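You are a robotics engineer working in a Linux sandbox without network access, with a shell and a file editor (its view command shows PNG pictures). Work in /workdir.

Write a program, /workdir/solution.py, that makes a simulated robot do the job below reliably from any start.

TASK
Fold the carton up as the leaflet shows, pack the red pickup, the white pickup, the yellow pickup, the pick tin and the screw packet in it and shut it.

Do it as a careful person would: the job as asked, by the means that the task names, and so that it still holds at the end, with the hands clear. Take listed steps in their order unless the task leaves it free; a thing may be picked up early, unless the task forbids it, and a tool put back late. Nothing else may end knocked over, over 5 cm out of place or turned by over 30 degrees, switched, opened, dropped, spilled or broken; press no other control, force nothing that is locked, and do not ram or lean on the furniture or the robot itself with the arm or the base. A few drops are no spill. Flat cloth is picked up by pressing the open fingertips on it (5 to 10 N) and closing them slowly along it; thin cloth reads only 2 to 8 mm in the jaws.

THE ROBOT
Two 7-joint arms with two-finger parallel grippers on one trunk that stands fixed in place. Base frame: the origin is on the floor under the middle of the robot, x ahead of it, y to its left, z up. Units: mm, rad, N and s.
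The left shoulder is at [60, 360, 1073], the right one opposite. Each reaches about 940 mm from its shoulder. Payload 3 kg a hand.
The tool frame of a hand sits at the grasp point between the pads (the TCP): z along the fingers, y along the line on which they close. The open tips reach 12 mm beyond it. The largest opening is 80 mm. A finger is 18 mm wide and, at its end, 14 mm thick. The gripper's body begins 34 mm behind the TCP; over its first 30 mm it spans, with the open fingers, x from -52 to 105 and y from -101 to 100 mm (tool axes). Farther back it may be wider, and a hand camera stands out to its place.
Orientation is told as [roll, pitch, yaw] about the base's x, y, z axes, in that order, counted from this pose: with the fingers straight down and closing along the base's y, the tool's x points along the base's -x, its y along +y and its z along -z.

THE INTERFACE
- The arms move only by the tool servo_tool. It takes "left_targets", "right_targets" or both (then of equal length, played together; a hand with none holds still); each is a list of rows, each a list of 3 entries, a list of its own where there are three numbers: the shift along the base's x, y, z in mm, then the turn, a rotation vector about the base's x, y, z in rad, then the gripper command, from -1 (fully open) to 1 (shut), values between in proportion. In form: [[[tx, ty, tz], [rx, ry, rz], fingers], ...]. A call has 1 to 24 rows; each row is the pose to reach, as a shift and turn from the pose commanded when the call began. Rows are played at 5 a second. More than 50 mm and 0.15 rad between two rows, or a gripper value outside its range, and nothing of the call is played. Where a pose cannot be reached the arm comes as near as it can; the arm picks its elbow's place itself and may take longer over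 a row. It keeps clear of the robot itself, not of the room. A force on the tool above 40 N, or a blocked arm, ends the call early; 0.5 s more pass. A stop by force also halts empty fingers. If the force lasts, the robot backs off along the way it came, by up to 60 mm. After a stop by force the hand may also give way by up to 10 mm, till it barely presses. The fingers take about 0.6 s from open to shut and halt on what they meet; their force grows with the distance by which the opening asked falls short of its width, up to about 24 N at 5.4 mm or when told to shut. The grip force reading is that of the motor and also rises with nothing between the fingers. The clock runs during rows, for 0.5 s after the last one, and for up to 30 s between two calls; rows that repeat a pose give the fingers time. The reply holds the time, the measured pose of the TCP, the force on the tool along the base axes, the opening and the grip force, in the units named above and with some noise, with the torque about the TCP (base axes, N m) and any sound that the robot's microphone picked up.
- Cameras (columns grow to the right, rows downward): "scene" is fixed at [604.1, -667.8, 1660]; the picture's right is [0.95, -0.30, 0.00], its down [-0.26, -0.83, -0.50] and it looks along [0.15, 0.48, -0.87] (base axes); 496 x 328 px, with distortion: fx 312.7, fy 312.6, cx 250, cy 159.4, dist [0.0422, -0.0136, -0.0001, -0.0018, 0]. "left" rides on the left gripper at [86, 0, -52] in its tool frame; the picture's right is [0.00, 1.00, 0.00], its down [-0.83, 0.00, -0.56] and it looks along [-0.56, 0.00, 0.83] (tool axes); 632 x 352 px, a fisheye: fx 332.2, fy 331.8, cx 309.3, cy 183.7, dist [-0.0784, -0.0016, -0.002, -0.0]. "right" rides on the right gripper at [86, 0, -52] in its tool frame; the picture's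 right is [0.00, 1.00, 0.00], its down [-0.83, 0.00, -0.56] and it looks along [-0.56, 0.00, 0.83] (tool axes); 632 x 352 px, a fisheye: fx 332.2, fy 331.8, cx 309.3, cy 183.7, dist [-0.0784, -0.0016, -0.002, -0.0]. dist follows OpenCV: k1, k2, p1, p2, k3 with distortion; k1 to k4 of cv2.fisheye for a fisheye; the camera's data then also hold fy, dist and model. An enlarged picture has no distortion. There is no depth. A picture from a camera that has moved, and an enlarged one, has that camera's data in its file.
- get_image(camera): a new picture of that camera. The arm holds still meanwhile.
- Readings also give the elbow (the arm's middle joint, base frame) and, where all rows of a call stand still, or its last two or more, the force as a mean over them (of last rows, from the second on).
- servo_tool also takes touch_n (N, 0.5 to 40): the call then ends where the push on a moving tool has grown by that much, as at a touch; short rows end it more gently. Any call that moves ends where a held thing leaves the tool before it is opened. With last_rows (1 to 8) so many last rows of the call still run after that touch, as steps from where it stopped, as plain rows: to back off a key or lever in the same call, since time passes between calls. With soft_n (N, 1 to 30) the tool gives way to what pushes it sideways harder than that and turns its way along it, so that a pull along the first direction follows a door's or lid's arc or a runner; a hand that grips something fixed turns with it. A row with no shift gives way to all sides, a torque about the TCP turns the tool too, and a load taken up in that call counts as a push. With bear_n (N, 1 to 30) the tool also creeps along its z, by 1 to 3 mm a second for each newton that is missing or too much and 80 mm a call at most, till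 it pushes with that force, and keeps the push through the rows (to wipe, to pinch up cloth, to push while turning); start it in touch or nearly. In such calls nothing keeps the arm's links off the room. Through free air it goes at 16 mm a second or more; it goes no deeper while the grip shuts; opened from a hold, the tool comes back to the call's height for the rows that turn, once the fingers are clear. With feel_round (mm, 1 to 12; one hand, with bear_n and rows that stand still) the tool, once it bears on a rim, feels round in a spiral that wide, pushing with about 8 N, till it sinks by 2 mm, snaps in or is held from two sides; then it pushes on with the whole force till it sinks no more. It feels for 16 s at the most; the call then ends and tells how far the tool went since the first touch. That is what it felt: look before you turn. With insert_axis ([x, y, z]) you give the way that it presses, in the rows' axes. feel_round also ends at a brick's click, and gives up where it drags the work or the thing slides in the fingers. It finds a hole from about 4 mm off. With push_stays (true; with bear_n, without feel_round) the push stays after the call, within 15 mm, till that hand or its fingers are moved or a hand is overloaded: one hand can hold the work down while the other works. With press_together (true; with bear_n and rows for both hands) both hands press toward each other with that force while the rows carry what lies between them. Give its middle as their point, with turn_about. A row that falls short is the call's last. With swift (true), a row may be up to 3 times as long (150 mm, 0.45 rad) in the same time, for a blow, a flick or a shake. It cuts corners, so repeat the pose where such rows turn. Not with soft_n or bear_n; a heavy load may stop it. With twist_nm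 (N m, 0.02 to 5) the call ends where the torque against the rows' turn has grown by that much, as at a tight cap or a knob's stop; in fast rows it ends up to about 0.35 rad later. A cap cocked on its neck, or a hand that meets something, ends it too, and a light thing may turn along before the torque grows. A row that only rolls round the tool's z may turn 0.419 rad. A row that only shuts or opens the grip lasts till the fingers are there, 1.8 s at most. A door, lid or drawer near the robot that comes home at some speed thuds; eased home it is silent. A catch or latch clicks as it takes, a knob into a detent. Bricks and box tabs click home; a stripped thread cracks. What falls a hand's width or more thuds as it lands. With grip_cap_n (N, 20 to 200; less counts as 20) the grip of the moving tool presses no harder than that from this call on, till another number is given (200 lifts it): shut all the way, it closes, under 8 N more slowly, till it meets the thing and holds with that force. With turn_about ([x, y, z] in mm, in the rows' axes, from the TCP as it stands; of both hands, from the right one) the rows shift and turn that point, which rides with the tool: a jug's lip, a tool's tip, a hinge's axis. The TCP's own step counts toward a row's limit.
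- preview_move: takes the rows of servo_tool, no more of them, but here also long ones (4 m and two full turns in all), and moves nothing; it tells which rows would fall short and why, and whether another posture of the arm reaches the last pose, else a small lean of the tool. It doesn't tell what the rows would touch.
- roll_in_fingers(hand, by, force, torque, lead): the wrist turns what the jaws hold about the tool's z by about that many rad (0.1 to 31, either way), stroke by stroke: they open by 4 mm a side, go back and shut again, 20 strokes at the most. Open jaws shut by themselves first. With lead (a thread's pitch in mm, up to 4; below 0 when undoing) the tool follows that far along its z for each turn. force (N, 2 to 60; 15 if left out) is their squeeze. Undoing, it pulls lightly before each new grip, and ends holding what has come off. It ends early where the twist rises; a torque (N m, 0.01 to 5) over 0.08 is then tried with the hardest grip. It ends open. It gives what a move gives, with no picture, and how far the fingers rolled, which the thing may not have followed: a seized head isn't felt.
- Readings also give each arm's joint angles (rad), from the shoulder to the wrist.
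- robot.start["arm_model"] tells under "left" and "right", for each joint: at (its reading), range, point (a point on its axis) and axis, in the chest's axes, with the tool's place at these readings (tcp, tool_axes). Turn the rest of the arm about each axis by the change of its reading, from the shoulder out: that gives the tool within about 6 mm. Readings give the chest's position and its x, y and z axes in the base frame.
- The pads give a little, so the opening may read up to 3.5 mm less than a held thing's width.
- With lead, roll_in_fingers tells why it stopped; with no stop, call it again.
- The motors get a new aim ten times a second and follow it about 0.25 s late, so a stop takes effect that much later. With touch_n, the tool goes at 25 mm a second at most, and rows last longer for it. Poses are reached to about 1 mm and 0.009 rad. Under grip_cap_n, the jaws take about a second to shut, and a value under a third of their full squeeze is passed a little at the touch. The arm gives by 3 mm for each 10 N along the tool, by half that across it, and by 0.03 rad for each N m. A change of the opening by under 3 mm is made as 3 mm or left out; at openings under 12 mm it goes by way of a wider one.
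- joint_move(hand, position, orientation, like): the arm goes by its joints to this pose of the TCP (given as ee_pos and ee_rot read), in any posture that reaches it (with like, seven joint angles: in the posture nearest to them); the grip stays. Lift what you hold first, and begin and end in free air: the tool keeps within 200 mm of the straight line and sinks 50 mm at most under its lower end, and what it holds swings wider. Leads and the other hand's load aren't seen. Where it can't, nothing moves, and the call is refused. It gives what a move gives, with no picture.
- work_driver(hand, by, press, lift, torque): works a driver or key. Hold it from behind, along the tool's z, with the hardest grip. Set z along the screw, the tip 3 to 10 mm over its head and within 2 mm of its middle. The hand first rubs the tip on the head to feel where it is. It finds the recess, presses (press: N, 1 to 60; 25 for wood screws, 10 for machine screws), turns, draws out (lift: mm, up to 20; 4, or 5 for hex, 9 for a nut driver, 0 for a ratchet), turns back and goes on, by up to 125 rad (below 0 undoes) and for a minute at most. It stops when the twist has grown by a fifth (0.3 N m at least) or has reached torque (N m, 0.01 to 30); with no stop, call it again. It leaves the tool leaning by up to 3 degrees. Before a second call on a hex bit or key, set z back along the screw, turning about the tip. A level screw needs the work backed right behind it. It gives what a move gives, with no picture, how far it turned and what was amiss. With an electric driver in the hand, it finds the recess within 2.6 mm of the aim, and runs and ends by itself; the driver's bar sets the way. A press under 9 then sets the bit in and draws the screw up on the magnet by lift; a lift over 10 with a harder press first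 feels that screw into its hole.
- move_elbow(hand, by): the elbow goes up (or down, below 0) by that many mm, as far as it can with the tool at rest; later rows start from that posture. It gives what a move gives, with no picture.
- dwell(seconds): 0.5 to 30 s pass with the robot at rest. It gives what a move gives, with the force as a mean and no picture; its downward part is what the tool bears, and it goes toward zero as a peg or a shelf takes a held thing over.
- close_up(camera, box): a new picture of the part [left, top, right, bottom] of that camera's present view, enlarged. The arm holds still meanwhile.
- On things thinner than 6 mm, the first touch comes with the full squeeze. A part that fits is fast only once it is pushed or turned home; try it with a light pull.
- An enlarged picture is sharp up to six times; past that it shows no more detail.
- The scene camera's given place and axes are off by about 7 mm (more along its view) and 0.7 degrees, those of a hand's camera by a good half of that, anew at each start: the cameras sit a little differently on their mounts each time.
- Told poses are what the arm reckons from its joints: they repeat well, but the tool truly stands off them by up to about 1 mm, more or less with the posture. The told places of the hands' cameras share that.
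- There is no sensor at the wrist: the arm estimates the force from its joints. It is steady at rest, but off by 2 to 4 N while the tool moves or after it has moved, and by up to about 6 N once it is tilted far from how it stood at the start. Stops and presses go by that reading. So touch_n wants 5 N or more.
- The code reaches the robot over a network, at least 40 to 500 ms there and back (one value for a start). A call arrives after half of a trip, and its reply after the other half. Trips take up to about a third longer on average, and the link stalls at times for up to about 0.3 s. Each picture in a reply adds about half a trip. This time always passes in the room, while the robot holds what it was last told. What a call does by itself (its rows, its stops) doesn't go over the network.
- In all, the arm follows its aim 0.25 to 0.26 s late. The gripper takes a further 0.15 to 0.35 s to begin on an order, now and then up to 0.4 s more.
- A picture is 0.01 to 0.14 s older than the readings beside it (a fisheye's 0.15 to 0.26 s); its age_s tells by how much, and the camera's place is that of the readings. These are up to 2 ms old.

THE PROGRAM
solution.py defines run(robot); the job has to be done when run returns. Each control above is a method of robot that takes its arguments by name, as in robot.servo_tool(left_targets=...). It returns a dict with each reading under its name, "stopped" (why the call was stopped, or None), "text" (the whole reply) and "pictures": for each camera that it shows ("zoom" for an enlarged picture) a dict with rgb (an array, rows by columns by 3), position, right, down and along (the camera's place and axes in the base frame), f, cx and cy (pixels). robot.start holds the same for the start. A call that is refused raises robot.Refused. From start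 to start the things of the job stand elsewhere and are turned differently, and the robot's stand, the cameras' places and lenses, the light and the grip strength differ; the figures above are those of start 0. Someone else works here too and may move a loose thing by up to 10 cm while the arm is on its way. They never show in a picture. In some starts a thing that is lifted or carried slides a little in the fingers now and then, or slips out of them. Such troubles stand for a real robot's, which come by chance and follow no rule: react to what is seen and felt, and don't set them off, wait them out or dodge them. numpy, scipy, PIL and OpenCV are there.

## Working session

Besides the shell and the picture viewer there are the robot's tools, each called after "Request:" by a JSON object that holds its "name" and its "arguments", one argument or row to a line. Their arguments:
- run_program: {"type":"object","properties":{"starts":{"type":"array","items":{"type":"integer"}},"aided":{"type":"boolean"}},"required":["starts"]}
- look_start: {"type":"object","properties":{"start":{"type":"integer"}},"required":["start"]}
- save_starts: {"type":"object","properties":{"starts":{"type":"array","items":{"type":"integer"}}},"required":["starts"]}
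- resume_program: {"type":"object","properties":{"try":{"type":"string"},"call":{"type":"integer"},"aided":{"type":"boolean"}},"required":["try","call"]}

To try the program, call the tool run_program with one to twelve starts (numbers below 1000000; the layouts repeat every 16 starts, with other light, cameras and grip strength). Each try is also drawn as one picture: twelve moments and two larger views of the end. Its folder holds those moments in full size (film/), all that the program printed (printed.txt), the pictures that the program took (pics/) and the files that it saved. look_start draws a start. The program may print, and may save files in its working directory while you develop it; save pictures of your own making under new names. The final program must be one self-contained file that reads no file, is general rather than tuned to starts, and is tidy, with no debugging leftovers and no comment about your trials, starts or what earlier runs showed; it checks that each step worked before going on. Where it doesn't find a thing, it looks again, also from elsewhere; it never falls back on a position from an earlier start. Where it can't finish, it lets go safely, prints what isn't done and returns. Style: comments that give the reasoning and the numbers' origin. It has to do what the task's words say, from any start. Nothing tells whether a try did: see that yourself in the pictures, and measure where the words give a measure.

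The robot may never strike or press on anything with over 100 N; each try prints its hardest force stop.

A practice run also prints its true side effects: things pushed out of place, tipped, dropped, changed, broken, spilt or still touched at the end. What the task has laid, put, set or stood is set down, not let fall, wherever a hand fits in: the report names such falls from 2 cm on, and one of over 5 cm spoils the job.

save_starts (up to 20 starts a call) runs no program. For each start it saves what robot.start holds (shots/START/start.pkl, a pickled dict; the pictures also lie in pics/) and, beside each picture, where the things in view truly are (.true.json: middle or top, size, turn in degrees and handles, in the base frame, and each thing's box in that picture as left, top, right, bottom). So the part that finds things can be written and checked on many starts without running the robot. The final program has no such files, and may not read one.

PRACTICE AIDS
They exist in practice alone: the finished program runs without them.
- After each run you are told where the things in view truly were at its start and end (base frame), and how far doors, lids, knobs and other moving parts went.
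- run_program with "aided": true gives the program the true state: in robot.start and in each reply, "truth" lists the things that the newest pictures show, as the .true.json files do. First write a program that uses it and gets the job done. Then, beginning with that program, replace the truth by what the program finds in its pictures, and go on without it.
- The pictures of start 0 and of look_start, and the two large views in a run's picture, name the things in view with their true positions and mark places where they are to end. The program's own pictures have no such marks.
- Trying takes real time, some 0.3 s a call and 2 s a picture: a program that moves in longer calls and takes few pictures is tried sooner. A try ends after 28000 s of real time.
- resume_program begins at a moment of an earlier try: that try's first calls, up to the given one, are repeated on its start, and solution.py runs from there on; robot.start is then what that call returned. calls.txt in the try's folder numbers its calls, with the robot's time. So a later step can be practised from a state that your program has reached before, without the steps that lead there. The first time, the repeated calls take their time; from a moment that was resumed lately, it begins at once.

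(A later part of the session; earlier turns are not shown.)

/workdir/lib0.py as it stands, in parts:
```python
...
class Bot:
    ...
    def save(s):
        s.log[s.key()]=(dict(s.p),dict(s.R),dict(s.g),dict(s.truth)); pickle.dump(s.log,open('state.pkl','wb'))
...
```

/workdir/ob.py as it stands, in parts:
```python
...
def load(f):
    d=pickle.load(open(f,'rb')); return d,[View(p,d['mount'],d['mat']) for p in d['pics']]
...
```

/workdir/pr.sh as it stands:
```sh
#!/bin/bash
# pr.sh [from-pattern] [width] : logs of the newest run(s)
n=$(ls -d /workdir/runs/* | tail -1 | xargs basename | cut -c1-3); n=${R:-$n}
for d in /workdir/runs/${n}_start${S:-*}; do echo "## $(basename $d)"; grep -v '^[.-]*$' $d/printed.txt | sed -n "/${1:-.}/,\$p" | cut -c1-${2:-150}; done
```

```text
truly, at the end (base frame, mm): carton middle [630.0, -131.0, 741.0], turned 180.0 degrees; red pickup middle [799.0, 107.0, 758.0], turned -72.0 degrees; carton inside top [630.0, -132.0, 743.0], turned 180.0 degrees; white pickup middle [765.0, 89.0, 758.0], turned -82.0 degrees; yellow pickup middle [708.0, 68.0, 758.0], turned -74.0 degrees; pick tin middle [625.0, 95.0, 757.0], turned -66.0 degrees; screw packet middle [645.0, 17.0, 757.0], turned -82.0 degrees; carton lid flap middle [629.0, -392.0, 881.0], turned to 56.2 degrees (shut 90.0, open 0.0); packing board middle [717.0, 77.0, 744.0], turned -76.0 degrees; carton lid middle [629.0, -325.0, 815.0], turned to -0.6 degrees (shut 90.0, open 0.0); carton left lid wing middle [709.0, -317.0, 833.0], turned to 97.5 degrees (shut 90.0, open 0.0); carton right lid wing middle [550.0, -317.0, 833.0], turned to 97.8 degrees (shut 90.0, open 0.0); carton wall top middle [631.0, -47.0, 791.0], turned to 79.8 degrees (shut 90.0, open 0.0);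 carton front wall middle [631.0, -44.0, 766.0], turned to 89.5 degrees (shut 90.0, open 0.0); carton inner wall middle [631.0, -51.0, 768.0], turned to 99.3 degrees (shut 90.0, open 0.0); carton left side middle [716.0, -131.0, 766.0], turned to 90.7 degrees (shut 90.0, open 0.0)
truly, parts that move: carton right front ear turns from 90 (shut) to 0 (open) degrees: -0 at the start, -9.8 to 121 on the way, 89.6 at the end; carton right side turns from 90 (shut) to 0 (open) degrees: 0 at the start, 0 to 142.2 on the way, 91 at the end; carton front wall turns from 90 (shut) to 0 (open) degrees: -0 at the start, -0.1 to 92.6 on the way, 89.5 at the end; carton wall top turns from 90 (shut) to 0 (open) degrees: -0 at the start, -0.5 to 87.3 on the way, 79.8 at the end; carton right back ear turns from 90 (shut) to 0 (open) degrees: 0 at the start, -10 to 164.1 on the way, 93.6 at the end; carton inner wall turns from 90 (shut) to 0 (open) degrees: -0 at the start, -0 to 110 on the way, 99.3 at the end; carton back wall turns from 90 (shut) to 0 (open) degrees: -0 at the start, -0.5 to 35.4 on the way, 34.8 at the end; carton left side turns from 90 (shut) to 0 (open) degrees: 0 at the start, -0.1 to 143.7 on the way, 90.7 at the end
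170 237 err 2.1 -2.3 0 z758 tilt0
TROUBLE packing the red pickup (a finger came down on something)
---------------------------------------------------------------------------------------------------------------------------------------------------------------------------------------------------------------------------------------------------------------------------------------------------------------------------------------------------------------------------------------------------------------------------------------------------------------------------------------------------------------------------------------------------------------------------------------------------------------------------------------------------------------------------------------------------------------------------------------------------------------------------------------------------------------------------------------------------------------------------------------------------------------------------------------------------------------------------------------------------------------------------------------------------------------------------------------------------------------------------------------------------------------------------------------------------------------------------------------------------------------------------------------------------------------------------------------------------------------------------------------------------------------------------------------------------------------------------------------------------------------------------------------------------------------------------------------------------------------------------------------------------------------------------------------------------------------------------------------------------------------------------------------------------------------------------------------------------------------------------------------------------------------------------------------------------------------------------------------------------------------------------------------------------------------------------------------------------------------------------------------------------------------------------------------------------------------------------------------------------------------------------------------------------------------------------------------------------------------------------------------------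---------------------------------------------------------------------------------------------------

start 27: the program ran to its end; ended at 1022 s after 517 calls; force stops 0; side effects: none; picture: runs/084_start27/film.png
truly, at the start (base frame, mm): carton middle [758.0, -253.0, 741.0], turned 165.0 degrees; red pickup middle [610.0, 125.0, 758.0], turned 77.0 degrees; carton inside top [758.0, -255.0, 743.0], turned 165.0 degrees; white pickup middle [668.0, 116.0, 758.0], turned 68.0 degrees; yellow pickup middle [725.0, 106.0, 758.0], turned 75.0 degrees; pick tin middle [782.0, 40.0, 757.0], turned 83.0 degrees; screw packet middle [806.0, 117.0, 757.0], turned 67.0 degrees; carton right side middle [650.0, -225.0, 741.0], turned to 0.0 degrees (shut 90.0, open 0.0); grey t-shirt middle [715.0, 356.0, 781.0], its own corners (two of the hem, then the upper outer ends) [[579.0, 400.0, 742.0], [715.0, 374.0, 741.0], [629.0, 279.0, 743.0], [645.0, 434.0, 741.0]], the middle of its top edge [854.0, 347.0, 749.0], 13% lying open; carton right front ear middle [679.0, -116.0, 741.0], turned to -0.0 degrees (shut 90.0, open 0.0); carton right back ear middle [623.0, -332.0, 741.0], turned to 0.0 degrees (shut 90.0, open 0.0); carton front wall middle [786.0, -145.0, 741.0], turned to -0.0 degrees (shut 90.0, open 0.0); carton back wall middle [730.0, -361.0, 741.0], turned to -0.0 degrees (shut 90.0, open 0.0); carton wall top middle [793.0, -118.0, 741.0], turned to -0.0 degrees (shut 90.0, open 0.0); carton inner wall middle [800.0, -92.0, 741.0], turned to -0.0 degrees (shut 90.0, open 0.0); carton left side middle [865.0, -281.0, 741.0], turned to 0.0 degrees (shut 90.0, open 0.0)
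truly, at the end (base frame, mm): carton middle [629.0, -130.0, 741.0], turned 180.0 degrees; red pickup middle [584.0, -107.0, 752.0], turned 89.0 degrees; carton inside top [629.0, -131.0, 743.0], turned 180.0 degrees; white pickup middle [623.0, -103.0, 752.0], turned 90.0 degrees; yellow pickup middle [664.0, -106.0, 752.0], turned 89.0 degrees; pick tin middle [655.0, -178.0, 751.0], turned 122.0 degrees; screw packet middle [588.0, -178.0, 751.0], turned 90.0 degrees; grey t-shirt middle [715.0, 356.0, 781.0], its own corners (two of the hem, then the upper outer ends) [[579.0, 400.0, 742.0], [715.0, 374.0, 741.0], [629.0, 279.0, 743.0], [645.0, 434.0, 741.0]], the middle of its top edge [854.0, 347.0, 749.0], 13% lying open; packing board middle [713.0, 104.0, 744.0], turned 73.0 degrees; carton wall top middle [630.0, -46.0, 791.0], turned to 86.9 degrees (shut 90.0, open 0.0); carton front wall middle [630.0, -43.0, 766.0], turned to 89.4 degrees (shut 90.0, open 0.0); carton inner wall middle [630.0, -50.0, 767.0], turned to 92.3 degrees (shut 90.0, open 0.0); carton right side middle [542.0, -129.0, 766.0], turned to 89.6 degrees (shut 90.0, open 0.0); carton right lid wing middle [550.0, -133.0, 771.0], turned to 97.8 degrees (shut 90.0, open 0.0); carton lid middle [629.0, -137.0, 790.0], turned to 93.1 degrees (shut 90.0, open 0.0); carton right back ear middle [570.0, -213.0, 766.0], turned to 89.8 degrees (shut 90.0, open 0.0)
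truly, parts that move: carton right side turns from 90 (shut) to 0 (open) degrees: 0 at the start, 0 to 141.3 on the way, 89.6 at the end; carton right front ear turns from 90 (shut) to 0 (open) degrees: -0 at the start, -8.9 to 126.8 on the way, 89.6 at the end; carton right back ear turns from 90 (shut) to 0 (open) degrees: 0 at the start, -9.1 to 164.9 on the way, 89.8 at the end; carton front wall turns from 90 (shut) to 0 (open) degrees: -0 at the start, -0.4 to 93.6 on the way, 89.4 at the end; carton back wall turns from 90 (shut) to 0 (open) degrees: -0 at the start, -0.7 to 90.7 on the way, 87.5 at the end; carton wall top turns from 90 (shut) to 0 (open) degrees: -0 at the start, -0.6 to 98.6 on the way, 86.9 at the end; carton inner wall turns from 90 (shut) to 0 (open) degrees: -0 at the start, -0 to 109.5 on the way, 92.3 at the end; carton left side turns from 90 (shut) to 0 (open) degrees: 0 at the start, -0.1 to 144 on the way, 91 at the end
 back 87 lid 91 / e[-1 -0 1] F[0 -1 0] w80 BA88 LI93 FL87 Wn98 Wf98 d 1 -1 0
== end call 517 t1022
--------------------------------------------------------------------------------------------------------------------------------------------------------------------------------------------------------------------------------------------------------------------------------------------------------------------------------------------------------------------------------------------------------------------------------------------------------------------------------------------------------------------------------------------------------------------------------------------------------------------------------------------------------------------------------------------------------------------------------------------------------------------------------------------------------------------------------------------------------------------------------------------------------------------------------------------------------------------------------------------------------------------------------------------------------------------------------------------------------------------------------------------------------------------------------------------------------------------------------------------------------------------------------------------------------------------------------------------------------------------------------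----------------------------------------------------------------------------------------------------------------------------------------------------------------------------------------------------------------------------------------------------------------------------------------------------------------------------------------------------------------------------------------------------------------------------------------------------------------------------------------------------------------------------------------------------------------------------------------------------------------------------------------------------------------------------------------------------------------------------------------------------------------------------------------------------------------------------------------------------------------------------------------------------------------------------------------------------------------------------------------------------------------------------------------------------------------------------------------------------------------

start 31: the program ran to its end; ended at 1146 s after 521 calls; force stops 0; side effects: none; picture: runs/084_start31/film.png
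truly, at the start (base frame, mm): carton middle [699.0, -319.0, 741.0], turned 163.0 degrees; red pickup middle [829.0, 23.0, 758.0], turned -86.0 degrees; carton inside top [699.0, -321.0, 743.0], turned 163.0 degrees; white pickup middle [771.0, 15.0, 758.0], turned -95.0 degrees; yellow pickup middle [713.0, 7.0, 758.0], turned -88.0 degrees; pick tin middle [640.0, 54.0, 757.0], turned -80.0 degrees; screw packet middle [639.0, -26.0, 757.0], turned -96.0 degrees; carton right side middle [593.0, -287.0, 741.0], turned to 0.0 degrees (shut 90.0, open 0.0); carton right back ear middle [561.0, -393.0, 741.0], turned to 0.0 degrees (shut 90.0, open 0.0); grey t-shirt middle [715.0, 306.0, 781.0], its own corners (two of the hem, then the upper outer ends) [[579.0, 350.0, 742.0], [715.0, 324.0, 741.0], [629.0, 229.0, 743.0], [645.0, 385.0, 741.0]], the middle of its top edge [854.0, 297.0, 749.0], 13% lying open; packing board middle [724.0, 13.0, 744.0], turned -90.0 degrees; carton right front ear middle [626.0, -179.0, 741.0], turned to -0.0 degrees (shut 90.0, open 0.0); carton back wall middle [667.0, -426.0, 741.0], turned to -0.0 degrees (shut 90.0, open 0.0); carton right lid wing middle [538.0, -500.0, 741.0], turned to 0.0 degrees (shut 90.0, open 0.0); carton front wall middle [732.0, -213.0, 741.0], turned to -0.0 degrees (shut 90.0, open 0.0); carton lid middle [635.0, -527.0, 741.0], turned to -0.0 degrees (shut 90.0, open 0.0)
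truly, at the end (base frame, mm): carton middle [631.0, -171.0, 741.0], turned -180.0 degrees; red pickup middle [585.0, -146.0, 752.0], turned -90.0 degrees; carton inside top [631.0, -173.0, 743.0], turned -180.0 degrees; white pickup middle [626.0, -149.0, 752.0], turned -90.0 degrees; yellow pickup middle [666.0, -151.0, 752.0], turned -89.0 degrees; pick tin middle [655.0, -224.0, 751.0], turned -41.0 degrees; screw packet middle [591.0, -221.0, 751.0], turned -90.0 degrees; grey t-shirt middle [715.0, 306.0, 781.0], its own corners (two of the hem, then the upper outer ends) [[579.0, 350.0, 742.0], [715.0, 324.0, 741.0], [629.0, 229.0, 743.0], [645.0, 385.0, 741.0]], the middle of its top edge [854.0, 297.0, 749.0], 13% lying open; carton wall top middle [631.0, -87.0, 791.0], turned to 88.2 degrees (shut 90.0, open 0.0); packing board middle [724.0, 13.0, 744.0], turned -90.0 degrees; carton front wall middle [631.0, -84.0, 766.0], turned to 89.4 degrees (shut 90.0, open 0.0); carton right back ear middle [573.0, -255.0, 766.0], turned to 89.4 degrees (shut 90.0, open 0.0); carton inner wall middle [631.0, -91.0, 767.0], turned to 91.0 degrees (shut 90.0, open 0.0); carton back wall middle [632.0, -259.0, 766.0], turned to 87.6 degrees (shut 90.0, open 0.0); carton left back ear middle [690.0, -254.0, 765.0], turned to 89.6 degrees (shut 90.0, open 0.0)
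truly, parts that move: carton right side turns from 90 (shut) to 0 (open) degrees: 0 at the start, 0 to 141 on the way, 89.5 at the end; carton right back ear turns from 90 (shut) to 0 (open) degrees: 0 at the start, -8.6 to 164.2 on the way, 89.4 at the end; carton right front ear turns from 90 (shut) to 0 (open) degrees: -0 at the start, -8.5 to 130.7 on the way, 89.6 at the end; carton back wall turns from 90 (shut) to 0 (open) degrees: -0 at the start, -0.3 to 90.7 on the way, 87.6 at the end; carton right lid wing turns from 90 (shut) to 0 (open) degrees: 0 at the start, 0 to 171.1 on the way, 98.5 at the end; carton front wall turns from 90 (shut) to 0 (open) degrees: -0 at the start, -0.7 to 93.8 on the way, 89.4 at the end; carton lid turns from 90 (shut) to 0 (open) degrees: -0 at the start, -3.2 to 94 on the way, 94 at the end; carton wall top turns from 90 (shut) to 0 (open) degrees: -0 at the start, -0.5 to 98.4 on the way, 88.2 at the end
ack 86 lid 93 / e[-2 1 -1] F[-2 0 0] w80 BA88 LI94 FL86 Wn98 Wf98 d -0 -0 -0
== end call 521 t1146
--------------------------------------------------------------------------------------------------------------------------------------------------------------------------------------------------------------------------------------------------------------------------------------------------------------------------------------------------------------------------------------------------------------------------------------------------------------------------------------------------------------------------------------------------------------------------------------------------------------------------------------------------------------------------------------------------------------------------------------------------------------------------------------------------------------------------------------------------------------------------------------------------------------------------------------------------------------------------------------------------------------------------------------------------------------------------------------------------------------------------------------------------------------------------------------------------------------------------------------------------------------------------------------------------------------------------------------------------------------------------------------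----------------------------------------------------------------------------------------------------------------------------------------------------------------------------------------------------------------------------------------------------------------------------------------------------------------------------------------------------------------------------------------------------------------------------------------------------------------------------------------------------------------------------------------------------------------------------------------------------------------------------------------------------------------------------------------------------------------------------------------------------------------------------------------------------------------------------------------------------------------------------------------------------------------------------------------------------------------------------------------------------------------------------------------------------------------------------------------------------------
```

```bash
cd /workdir; for s in 22 25; do S=$s ./pr.sh "== pack" 130 | grep -v -e wound -e "  see.* r q" | head -30; done; for s in 16 17; do S=$s ./pr.sh "== pack" 130 | grep -v -e wound -e "  see.* r q" | grep -A4 -B1 "screw" | head -16; done
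```

```text
## 084_start22
== pack call 325 t780
  thing339 red pickup 822 211 -72 r777 q0.89 in 196 340 err 0.5 -1.5 -2 z758 tilt0
   foot 8.4 e[0 0 0] F[0 1 0] w38 d 2 1 -0
   down e[1 0 0] F[-1 -1 2] w18 d 2 1 -0
  thing354 red pickup 582 -105 -90 r699 q0.88 in -45 27 err -0.4 2.8 -1 z752 tilt0
  thing360 white pickup 768 185 -81 r730 q0.84 in 145 317 err -0.5 -4.0 -2 z758 tilt0
   foot 8.3 e[1 0 0] F[1 -0 -0] w38 d 2 3 -1
   RETRY it is not in the fingers
  thing376 white pickup 831 163 -81 r796 q0.80 in 207 292 err 0.5 -3.5 -1 z758 tilt0
   foot 8.4 e[1 0 0] F[2 -1 1] w37 d 2 1 -1
   down e[1 0 0] F[1 0 -0] w18 d 2 1 -1
  thing391 white pickup 622 -105 -90 r729 q0.79 in -5 27 err -0.1 0.0 -1 z752 tilt0
  thing397 yellow pickup 714 164 -72 r683 q0.88 in 90 297 err -0.5 -1.0 0 z758 tilt0
   foot 8.2 e[-0 0 0] F[1 1 0] w38 d 2 4 -0
   STOP stopped in row 8 (left hand): the held thing left the tool; the commanded pose is now the measured one
   RETRY it slipped out of the fingers
  thing415 yellow pickup 689 121 -78 r673 q0.87 in 64 253 err -0.0 -1.5 0 z758 tilt0
   foot 24.2 e[0 -0 0] F[-2 -1 1] w37 d 2 3 -1
   RETRY a finger came down on something
  thing424 yellow pickup 689 121 -78 r673 q0.86 in 64 250 err -0.0 -1.5 0 z758 tilt0
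   foot 24.3 e[0 -0 0] F[-2 -0 -1] w37 d 2 0 -1
   RETRY a finger came down on something
  thing433 yellow pickup 689 121 -78 r673 q0.87 in 64 250 err -0.0 -1.5 0 z758 tilt0
   foot 24.4 e[0 0 0] F[1 0 -0] w37 d 2 0 -1
   RETRY a finger came down on something
  thing442 yellow pickup 689 121 -78 r673 q0.86 in 64 250 err -0.0 -1.5 0 z758 tilt0
   foot 24.2 e[0 -0 0] F[1 -3 2] w38 d 2 0 -1
   RETRY a finger came down on something
  thing451 yellow pickup 689 121 -78 r673 q0.86 in 64 250 err -0.0 -1.5 0 z758 tilt0
## 084_start25
== pack call 344 t728
  thing358 red pickup 818 112 -72 r797 q0.90 in 187 244 err 0.6 -0.8 0 z758 tilt0
  thing366 red pickup 800 106 -72 r783 q0.90 in 170 238 err 1.5 -1.4 -1 z758 tilt0
   foot 24.4 e[0 -0 0] F[-1 1 2] w37 d -1 1 0
   RETRY a finger came down on something
  thing375 red pickup 800 106 -72 r783 q0.91 in 170 238 err 1.5 -1.4 0 z758 tilt0
   foot 24.3 e[0 -0 0] F[2 -2 1] w37 d -1 1 0
   RETRY a finger came down on something
  thing384 red pickup 800 106 -72 r783 q0.91 in 170 238 err 1.5 -1.4 0 z758 tilt0
   foot 24.5 e[1 -0 0] F[1 -0 3] w38 d -1 1 0
   RETRY a finger came down on something
  thing393 red pickup 800 106 -72 r783 q0.91 in 170 238 err 1.5 -1.4 0 z758 tilt0
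   foot 24.4 e[1 -0 0] F[4 -0 2] w38 d -1 1 0
   RETRY a finger came down on something
  thing402 red pickup 800 106 -72 r783 q0.91 in 170 238 err 1.5 -1.4 0 z758 tilt0
   foot 24.4 e[1 -0 0] F[0 0 4] w37 d -1 1 0
   RETRY a finger came down on something
  thing411 red pickup 800 106 -72 r783 q0.91 in 170 238 err 1.5 -1.4 0 z758 tilt0
   foot 24.1 e[0 -0 0] F[0 -2 2] w38 d -1 1 0
   RETRY a finger came down on something
  thing420 red pickup 800 106 -72 r783 q0.91 in 170 238 err 1.5 -1.4 0 z758 tilt0
   RETRY packing the red pickup (a finger came down on something)
  see424 l q0.67 628 -131 -0.4 err -1.5 -0.5 -0.4 BA22/36
  thing441 red pickup 800 106 -72 r782 q0.89 in 169 238 err 0.6 -0.8 0 z758 tilt0
   foot 24.5 e[0 0 0] F[2 -1 0] w38 d -1 1 0
   RETRY a finger came down on something
  thing450 red pickup 801 105 -72 r784 q0.89 in 170 237 err 2.1 -2.3 0 z758 tilt0
   foot 24.5 e[-0 0 0] F[-2 -1 1] w38 d -1 1 0
   RETRY a finger came down on something
  thing386 pick tin 653 -179 -90 r801 q0.86 in 25 -47 err -1.2 4.0 0 z751 tilt0
  thing392 screw packet 698 68 -90 r701 q0.73 in 70 201 err -0.2 3.9 4 z757 tilt0
   foot 8.5 e[1 1 0] F[-2 -0 -1] w56 d 2 3 -0
   down e[1 0 0] F[-3 -2 -2] w35 d 3 -1 -1
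  thing407 screw packet 586 -179 -90 r753 q0.84 in -41 -45 err -0.5 5.2 0 z751 tilt0
  thing413 white pickup 828 108 -93 r808 q0.88 in 203 243 err -0.7 -0.6 0 z758 tilt0
  thing421 white pickup 799 110 -93 r780 q0.88 in 174 242 err -1.1 -1.0 0 z758 tilt0
   foot 8.5 e[1 1 0] F[-2 -1 -1] w38 d 3 3 -0
   down e[1 -0 0] F[0 0 -1] w18 d 3 8 -0
--
  thing478 pick tin 651 -179 -90 r800 q0.86 in 26 -45 err -0.7 4.0 0 z751 tilt0
  thing484 screw packet 583 -177 -90 r750 q0.81 in -41 -42 err -0.5 6.7 0 z751 tilt0
  thing490 white pickup 619 -111 -90 r731 q0.81 in -5 26 err -0.4 3.8 0 z752 tilt0
  thing496 red pickup 577 -107 -90 r697 q0.87 in -47 28 err -0.6 6.8 -1 z752 tilt0
== shut call 496 t1103
  see499 l q0.61 627 -127 0.1 err -0.5 2.7 0.1 BA27/34
  thing372 pick tin 676 -180 -90 r819 q0.91 in 25 -47 err 0.1 0.8 0 z751 tilt0
  thing378 screw packet 686 54 -90 r697 q0.65 in 36 188 err 0.1 3.5 4 z757 tilt0
   foot 8.5 e[1 -0 0] F[2 2 1] w56 d 3 5 -0
   down e[-0 -1 0] F[2 2 2] w35 d 2 -0 -0
  thing393 screw packet 611 -182 -90 r773 q0.87 in -40 -50 err 0.4 2.8 -1 z751 tilt0
  thing399 white pickup 817 90 -93 r803 q0.86 in 167 225 err 0.6 -5.5 0 z758 tilt0
  thing407 white pickup 792 91 -93 r780 q0.86 in 142 219 err 0.1 -4.2 0 z758 tilt0
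   foot 8.6 e[0 0 0] F[3 1 2] w38 d 2 -0 -0
   down e[-0 0 0] F[2 2 1] w18 d 2 1 -0
--
  thing464 pick tin 675 -179 -90 r817 q0.92 in 24 -46 err -0.4 2.3 0 z751 tilt0
  thing470 screw packet 610 -182 -90 r772 q0.87 in -40 -49 err -0.1 2.8 -2 z751 tilt0
  thing476 white pickup 646 -103 -90 r747 q0.84 in -4 31 err 1.6 1.0 -1 z752 tilt0
  thing482 red pickup 606 -106 -90 r718 q0.86 in -43 28 err 1.2 1.4 -1 z752 tilt0
== shut call 482 t987
  see485 l q0.67 650 -131 0.0 err -2.3 -0.7 0.0 BA20/36
```

```bash
cd /workdir; for s in 23 25 16; do S=$s ./pr.sh "== fold_front" 110 | sed '/== fold_back/,$d' | grep -v wound | sed -n '1p;6,$p' | sed 's/ Sn.*FEn/ FEn/'; done; grep -c RETRY runs/084*/printed.txt
```

```text
## 084_start23
   curl e[-0 2 -1] F[2 5 -1] w39 FR94 TO12 IN10 FEn105 FEf110 d 1 1 0
   49 e[-1 -3 9] F[3 0 14] w39 FR87 TO50 IN37 FEn98 FEf92 d 1 1 0
   pivot e[-0 -1 2] F[1 1 5] w40 FR90 TO55 IN36 FEn96 FEf96 d -3 0 1
   43 e[0 -1 5] F[0 6 10] w39 FR91 TO50 IN56 FEn96 FEf96 d -2 0 1
   35 e[1 -1 5] F[3 3 9] w40 FR91 TO48 IN74 FEn94 FEf94 d -2 0 1
   28 e[-0 -1 4] F[3 2 9] w33 FR91 TO48 IN84 FEn93 FEf93 d -2 2 1
   22 e[-1 -1 1] F[2 1 5] w29 FR88 TO52 IN97 FEn89 FEf89 d -3 -1 0
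   shut e[-0 -1 2] F[3 -0 6] w9 FR90 TO59 IN120 FEn90 FEf90 d -4 -2 0
   press 9 e[-0 -1 11] F[-3 6 22] w9 FR90 TO60 IN120 FEn90 FEf90 d -3 -2 0
   press 12 e[1 -1 13] F[-1 7 25] w9 FR90 TO60 IN119 FEn90 FEf90 d -3 -2 0
   press 15 e[2 -2 13] F[-2 6 24] w9 FR90 TO61 IN119 FEn90 FEf90 d -3 -2 0
   press 17 e[1 -2 15] F[-0 4 26] w9 FR90 TO61 IN118 FEn90 FEf90 d -3 -2 0
   press more e[2 -2 16] F[1 4 27] w13 FR90 TO70 IN107 FEn90 FEf90 d -2 -2 0
   shut e[-1 -0 -1] F[2 2 -1] w9 FR90 TO72 IN108 FEn90 FEf90 d -6 -1 0
   press 9 e[-0 -1 6] F[0 6 11] w9 FR90 TO72 IN108 FEn90 FEf90 d -6 -1 0
   press 12 e[-1 -1 12] F[-3 7 23] w9 FR90 TO72 IN108 FEn90 FEf90 d -6 -3 -1
   press 15 e[1 -2 11] F[-3 6 20] w9 FR90 TO72 IN108 FEn90 FEf90 d -4 -3 0
   press 17 e[1 -2 14] F[-2 6 25] w9 FR90 TO72 IN108 FEn90 FEf90 d -5 -3 -1
   NOTE heard: click, click
   press more e[3 -3 15] F[4 2 22] w13 FR90 TO82 IN98 FEn90 FEf90 d -3 -2 0
  see203 l q0.92 583 -260 -0.4 err -1.0 -0.4 -0.4 FR79/90
## 084_start25
   curl e[0 2 -0] F[0 5 0] w40 FR93 TO13 IN10 FEn108 FEf103 d -0 2 0
   49 e[0 -3 7] F[0 0 10] w40 FR84 TO58 IN35 FEn88 FEf89 d -0 2 0
   pivot e[0 -0 2] F[4 1 4] w40 FR91 TO59 IN30 FEn97 FEf97 d -1 1 1
   43 e[1 -0 6] F[0 3 13] w39 FR91 TO55 IN47 FEn96 FEf96 d -1 1 1
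   35 e[0 -1 4] F[2 0 8] w40 FR91 TO56 IN64 FEn94 FEf94 d -1 1 1
   28 e[0 -0 2] F[2 -2 5] w33 FR90 TO68 IN67 FEn93 FEf93 d -1 2 1
   22 e[1 -0 2] F[2 -2 5] w26 FR90 TO76 IN72 FEn91 FEf91 d -1 1 0
   shut e[0 -1 3] F[-0 1 9] w9 FR90 TO70 IN110 FEn90 FEf90 d -1 -0 0
   press 9 e[1 -1 12] F[-2 5 22] w9 FR90 TO70 IN110 FEn90 FEf90 d -1 -1 0
   press 12 e[1 -1 14] F[-1 5 25] w9 FR90 TO71 IN109 FEn90 FEf90 d -0 -1 0
   press 15 e[2 -1 14] F[-4 6 27] w9 FR90 TO73 IN107 FEn90 FEf90 d -0 -1 0
   press 17 e[2 -2 15] F[-2 6 27] w9 FR90 TO74 IN106 FEn90 FEf90 d -0 -1 0
   NOTE heard: click, click
   press more e[1 -3 13] F[-2 4 24] w13 FR90 TO87 IN92 FEn91 FEf91 d -0 -1 0
  see212 l q0.92 593 -255 -0.7 err 0.2 -0.6 0.3 FR79/89
## 084_start16
   curl e[0 1 -0] F[-0 2 -1] w40 FR93 TO10 IN8 FEn103 FEf107 d 1 -2 -0
   49 e[-0 -3 8] F[-1 -3 11] w40 FR87 TO71 IN14 FEn101 FEf99 d 1 -2 -0
   pivot e[1 -1 2] F[-1 -2 1] w40 FR91 TO76 IN11 FEn106 FEf104 d 1 -4 1
   43 e[1 -1 8] F[-3 3 10] w39 FR91 TO81 IN13 FEn107 FEf105 d 1 -4 1
   35 e[1 -2 14] F[-7 7 22] w39 FR91 TO82 IN15 FEn107 FEf105 d 1 -5 1
   28 e[2 -4 13] F[-1 1 16] w33 FR89 TO82 IN37 FEn98 FEf91 d 2 -5 1
   22 e[1 -2 3] F[0 0 2] w29 FR89 TO98 IN46 FEn90 FEf90 d 1 -0 -0
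   shut e[1 -2 4] F[1 -1 5] w19 FR89 TO84 IN81 FEn90 FEf90 d 1 2 -0
   rock -7 e[1 -1 3] F[-2 3 5] w9 FR90 TO73 IN107 FEn90 FEf90 d 1 -1 -0
   press 9 e[1 -1 11] F[-6 8 20] w9 FR90 TO75 IN105 FEn90 FEf90 d 1 -1 -0
   NOTE heard: click, click
   press 12 e[2 -1 12] F[-4 7 21] w9 FR90 TO80 IN101 FEn90 FEf90 d 2 -1 -0
   press 15 e[2 -1 12] F[-4 5 22] w9 FR90 TO80 IN101 FEn90 FEf90 d 2 -2 -0
   press 17 e[2 -2 13] F[0 2 21] w9 FR90 TO80 IN100 FEn90 FEf90 d 1 -2 -0
   press more e[3 -3 14] F[0 2 22] w13 FR90 TO88 IN91 FEn90 FEf90 d 1 -2 -0
  see192 l q0.90 589 -225 -1.6 err -1.0 2.6 0.4 FR78/89
runs/084_start16/printed.txt:1
runs/084_start17/printed.txt:0
runs/084_start22/printed.txt:16
runs/084_start23/printed.txt:0
runs/084_start24/printed.txt:0
runs/084_start25/printed.txt:14
runs/084_start27/printed.txt:0
runs/084_start31/printed.txt:0
```

```bash
cd /workdir; for s in 16 17 22 23 24 25 27 31; do echo -n "$s: "; sed -n '/== pack/,/== shut/p' runs/084_start$s/printed.txt | grep "see.* r q" | awk '{printf "%s(%.0f,%.0f)%s ", $3,$8,$9,substr($11,3)}' | cut -c1-230; echo; done; grep -h RETRY runs/084_start16/printed.txt; python - <<'E'
import pickle,numpy as np,glob,re
from PIL import Image
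n=re.findall(r'see(\d+) r',open('runs/084_start16/printed.txt').read().split('== pack')[1])
a=[pickle.load(open('runs/084_start16/obs%04d.pkl'%int(k),'rb'))['pics'][0]['rgb'] for k in (n[0],n[12])]
Image.fromarray(np.hstack(a)).save('v/a.png')
E
```

```text
16: q0.75(-3,-4)35/35 q0.75(-3,-7)36/35 q0.83(-2,-1)34/35 q0.74(-2,-4)35/35 q0.77(-2,-3)35/35 q0.76(-3,-3)35/35 q0.78(-3,-2)34/35 q0.48(-3,-2)35/35 q0.59(-2,-3)35/35 q0.79(-2,1)34/35 q0.64(-3,-4)35/35 q0.60(-3,-6)35/35 q0.72(-3,-3)35/

17: q0.76(-2,-3)36/36 q0.75(-2,-1)35/36 q0.79(-2,-1)35/36 q0.73(-2,-3)36/36 q0.78(-2,-2)36/36 q0.74(-2,-2)36/36 q0.44(-2,-3)36/36 q0.61(-3,-5)36/36 q0.77(-2,0)35/36 q0.71(-2,-2)36/36 q0.51(-3,-6)37/36 q0.71(-2,0)35/36 q0.72(-2,-1)35/3

22: q0.78(-2,-3)35/35 q0.84(-2,-1)34/35 q0.82(-2,-2)34/35 q0.76(-2,-2)34/35 q0.78(-2,-3)35/35 q0.85(-2,-1)34/34 q0.84(-2,-1)34/34 q0.77(-2,-2)34/34 q0.74(-2,-4)35/34 q0.82(-2,-1)34/34 q0.81(-2,-3)34/34 q0.83(-2,-0)34/34 q0.84(-2,-0)34

23: q0.77(-2,-3)36/36 q0.79(-2,-2)35/36 q0.81(-2,-3)36/36 q0.69(-2,-4)36/35 q0.74(-2,-4)36/35 q0.82(-2,-3)35/35 q0.67(-3,-4)36/35 q0.70(-3,-4)36/35 q0.81(-2,-3)35/35 q0.65(-2,-2)35/36 q0.77(-2,-2)35/36 q0.81(-2,-2)35/36 q0.49(-3,-2)35

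24: q0.75(-2,-2)34/34 q0.80(-2,-1)33/34 q0.78(-2,-1)33/34 q0.72(-2,-2)34/34 q0.74(-2,-2)34/34 q0.79(-2,-1)33/34 q0.75(-2,-2)34/34 q0.76(-2,-3)34/34 q0.80(-2,-2)34/34 q0.50(-2,-2)34/34 q0.60(-2,-3)34/34 q0.80(-2,-1)33/34 q0.53(-2,-3)34

25: q0.75(0,-2)35/24 q0.76(1,-1)35/36 q0.75(1,-1)35/36 q0.74(0,-1)35/36 q0.75(1,-1)35/36 q0.75(0,-1)35/36 q0.75(1,-1)35/36 q0.76(1,-1)35/36 q0.75(0,-1)35/36 q0.75(0,-2)35/36 q0.77(1,-1)34/35 q0.75(1,-1)34/35 q0.76(0,-1)34/35 q0.77(0,-

27: q0.75(-0,1)35/36 q0.75(-1,1)35/36 q0.74(-1,2)35/36 q0.70(-1,2)35/36 q0.76(-1,2)35/36 q0.75(-1,2)35/36 q0.72(-1,0)35/36 q0.75(-1,2)35/36 q0.77(-1,2)35/36 q0.73(-0,0)35/36 q0.77(-1,1)35/36 q0.76(-0,3)35/36 q0.47(-1,-0)36/36 q0.54(-1

31: q0.72(-2,-4)35/24 q0.73(-2,-5)35/35 q0.75(-2,-4)35/35 q0.72(-2,-5)35/35 q0.68(-2,-4)35/35 q0.75(-2,-4)35/35 q0.74(-1,-3)35/35 q0.77(-2,-3)35/35 q0.70(-2,-5)35/35 q0.44(-2,-5)35/35 q0.68(-2,-5)35/35 q0.83(-1,-2)34/35 q0.47(-1,-4)35

   RETRY a finger came down on something
```

View /workdir/v/a.png

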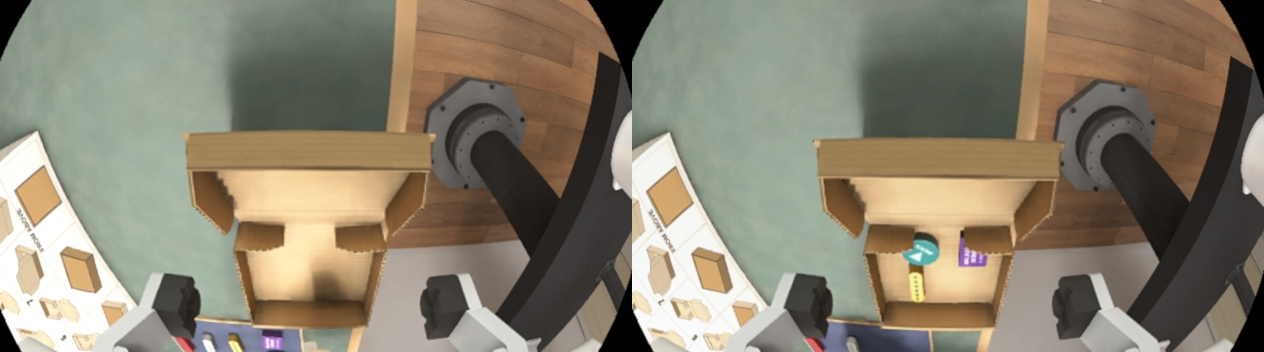

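```bash
cd /workdir && wc -l src/*.py && cat src/a_base.py src/b_model.py
```

```text
   57 src/a_base.py
  123 src/b_model.py
  246 src/c_vision.py
  173 src/d_hands.py
  260 src/e_setup.py
  289 src/f_tray.py
  201 src/g_lid.py
  230 src/h_pack.py
  111 src/i_shut.py
   10 src/j_job.py
    7 src/x_try.py
  100 src/z_dev.py
 1807 total
"""Folds the roll-end mailer as the leaflet shows, packs five things in it and shuts it.

Units are mm, degrees and N. The carton frame has its origin under the middle of the base, +y toward
the front wall (the one that rolls over), -y toward the lid and z up. The carton is worked with its
front toward the left arm, so "near" is its side at -x and "far" its side at +x.
"""
import math
import re

import cv2
import numpy as np
from scipy.spatial.transform import Rotation

LEFT, RIGHT = 'left', 'right'
EX, EY, UP = np.eye(3)


class Trouble(Exception):
    """A step did not work out; the message says how."""


# ---------------------------------------------------------------- geometry

def vec(*parts):
    return np.array(parts, float)


def unit(v):
    return v / np.linalg.norm(v, axis=-1, keepdims=True)


def sin(angle):
    return math.sin(math.radians(angle))


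def cos(angle):
    return math.cos(math.radians(angle))


def turn(rotation_vector):
    """The rotation matrix of a rotation vector whose length is in degrees."""
    return cv2.Rodrigues(np.radians(rotation_vector))[0]


def between(a, b):
    """The rotation vector (rad, base axes) that takes the axes a to the axes b."""
    return Rotation.from_matrix(b @ a.T).as_rotvec()


def swing(start, toward, angle):
    """The direction `start`, turned by `angle` toward the direction at right angles to it."""
    return start * cos(angle) + toward * sin(angle)


def wrap(angle, period=360):
    return (angle + period / 2) % period - period / 2


# ---------------------------------------------------------------- the carton

CARD = 3.0          # thickness; this and the outlines were measured on enlarged pictures of the blank
HALF = 86.5         # middle of the base to each of its creases
WALL = 49.5         # a wall, crease to crease
LID = 161.5
WING = 41.0
FLAP = 41.5
FRONT_EAR, BACK_EAR = 84.0, -82.0       # y of the ears' creases
NEAR, FAR = -1, 1


def blank_panels():
    """name -> (parent, a point of its crease, the way out from the crease, outline), as the blank lies flat."""
    def mirrored(*points):
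        return list(points) + [(-x, y) for x, y in points[::-1]]

    panels = {
        'base': (None, None, None, mirrored((86.5, -86.5), (86.5, 86.5))),
        'front': ('base', (0, 86.5), (0, 1), mirrored((86.5, 86.5), (86.5, 136))),
        'top': ('front', (0, 136), (0, 1), mirrored((83, 136), (83, 142))),
        'inner': ('top', (0, 142), (0, 1),
                  mirrored((83.5, 142), (81, 189.7), (66, 189.7), (66, 192.8), (30, 192.8), (30, 189.7))),
        'back': ('base', (0, -86.5), (0, -1), mirrored((86.5, -136), (86.5, -86.5))),
        'lid': ('back', (0, -136), (0, -1), mirrored((82, -297.5), (82, -136))),
        'flap': ('lid', (0, -297.5), (0, -1), mirrored((66.2, -339), (76.2, -297.5)))}
    for s in (NEAR, FAR):
        def sided(*points):
            return [(s * x, y) for x, y in points][::s]

        panels['side', s] = ('base', (s * 86.5, 0), (s, 0),
                             sided((86.5, -82), (135.5, -82), (135.5, 84), (86.5, 84)))
        panels['front ear', s] = (('side', s), (0, 84), (0, 1),
                                  sided((89, 84), (133.5, 84), (133.5, 123), (123.5, 143.3), (89, 143.3)))
        panels['back ear', s] = (('side', s), (0, -82), (0, -1),
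                                 sided((89, -139.8), (123.5, -139.8), (133.5, -119.5), (133.5, -82), (89, -82)))
        panels['wing', s] = ('lid', (s * 82, 0), (s, 0),
                             sided((82, -291.5), (122.8, -276), (122.8, -183.5), (103, -152.3), (93, -143), (82, -140.5)))
    return panels


PANELS = blank_panels()
CREASES = [name for name in PANELS if name != 'base']


def panels_beyond(creases):
    """The numbers of the panels that move with these creases."""
    moved = set(creases)
    for name, (parent, *_) in PANELS.items():
        if parent in moved:
            moved.add(name)
    return [i for i, name in enumerate(PANELS) if name in moved]


def panel_map():
    """Which panel each half millimetre of the flat blank belongs to (-1: none), from (-150, -350) on."""
    labels = np.full((1120, 600), -1, np.int32)
    for i, (*_, outline) in enumerate(PANELS.values()):
        cv2.fillPoly(labels, [np.int32((vec(*outline) + (150, 350)) * 2)], i)
    return labels


def outline_samples(step=6):
    """Points along all panels' edges: the panel's number, the point, the way out, and what is joined on there."""
    rows = []
    for i, (*_, outline) in enumerate(PANELS.values()):
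        for a, b in zip(vec(*outline), np.roll(outline, -1, 0)):
            length = np.linalg.norm(b - a)
            count = int((length - 2) / step)
            dx, dy = (b - a) / length
            rows += [(i, *(a + (b - a) * (k + 1) / (count + 1)), CARD / 2, dy, -dx, 0) for k in range(count)]
    rows = np.array(rows)
    beyond = np.int32((rows[:, 1:3] + 1.2 * rows[:, 4:6] + (150, 350)) * 2)
    return rows[:, 0].astype(int), rows[:, 1:4], rows[:, 4:], PANEL_MAP[beyond[:, 1], beyond[:, 0]]


PANEL_MAP = panel_map()
EDGE_PANEL, EDGE_POINT, EDGE_OUT, EDGE_NEIGHBOUR = outline_samples()


class Carton(dict):
    """Where the carton is ('x', 'y', 'z', 'yaw') and how far each crease is folded."""

    @classmethod
    def flat(cls, x, y, z, yaw):
        return cls(dict.fromkeys(CREASES, 0.0), x=x, y=y, z=z, yaw=yaw)

    def changed(self, changes):
        return Carton({**self, **changes})

    @property
    def axes(self):
        return turn(UP * self['yaw'])

    def place(self, x, y, z):
        """A point of the carton frame, in the base frame."""
        return vec(self['x'], self['y'], self['z']) + self.axes @ vec(x, y, z)

    def frames(self):
        """For each panel, the rotation and the shift that take its flat points to the base frame."""
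        done = {}
        for name, (parent, crease, out, _) in PANELS.items():
            if parent is None:
                done[name] = self.axes, self.place(0, 0, 0)
            else:
                axes, shift = done[parent]
                pivot = vec(*crease, CARD / 2)
                fold = turn(vec(out[1], -out[0], 0) * self[name])
                done[name] = axes @ fold, shift + axes @ (pivot - fold @ pivot)
        return np.array([f[0] for f in done.values()]), np.array([f[1] for f in done.values()])

    def first_hit(self, eye, targets):
        """Which share of the way from the eye to each target is free of card (inf: all of it and beyond)."""
        nearest = np.full(len(targets), np.inf)
        for i, (axes, shift) in enumerate(zip(*self.frames())):
            start, way = (eye - shift) @ axes, (targets - eye) @ axes
            share = (CARD / 2 - start[2]) / np.where(way[:, 2] == 0, 1e-9, way[:, 2])
            cell = np.clip((start[:2] + share[:, None] * way[:, :2] + (150, 350)) * 2, 0, (599, 1119)).astype(int)
            hit = (PANEL_MAP[cell[:, 1], cell[:, 0]] == i) & (share > 0)
            nearest[hit] = np.minimum(nearest, share)[hit]
        return nearest
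```

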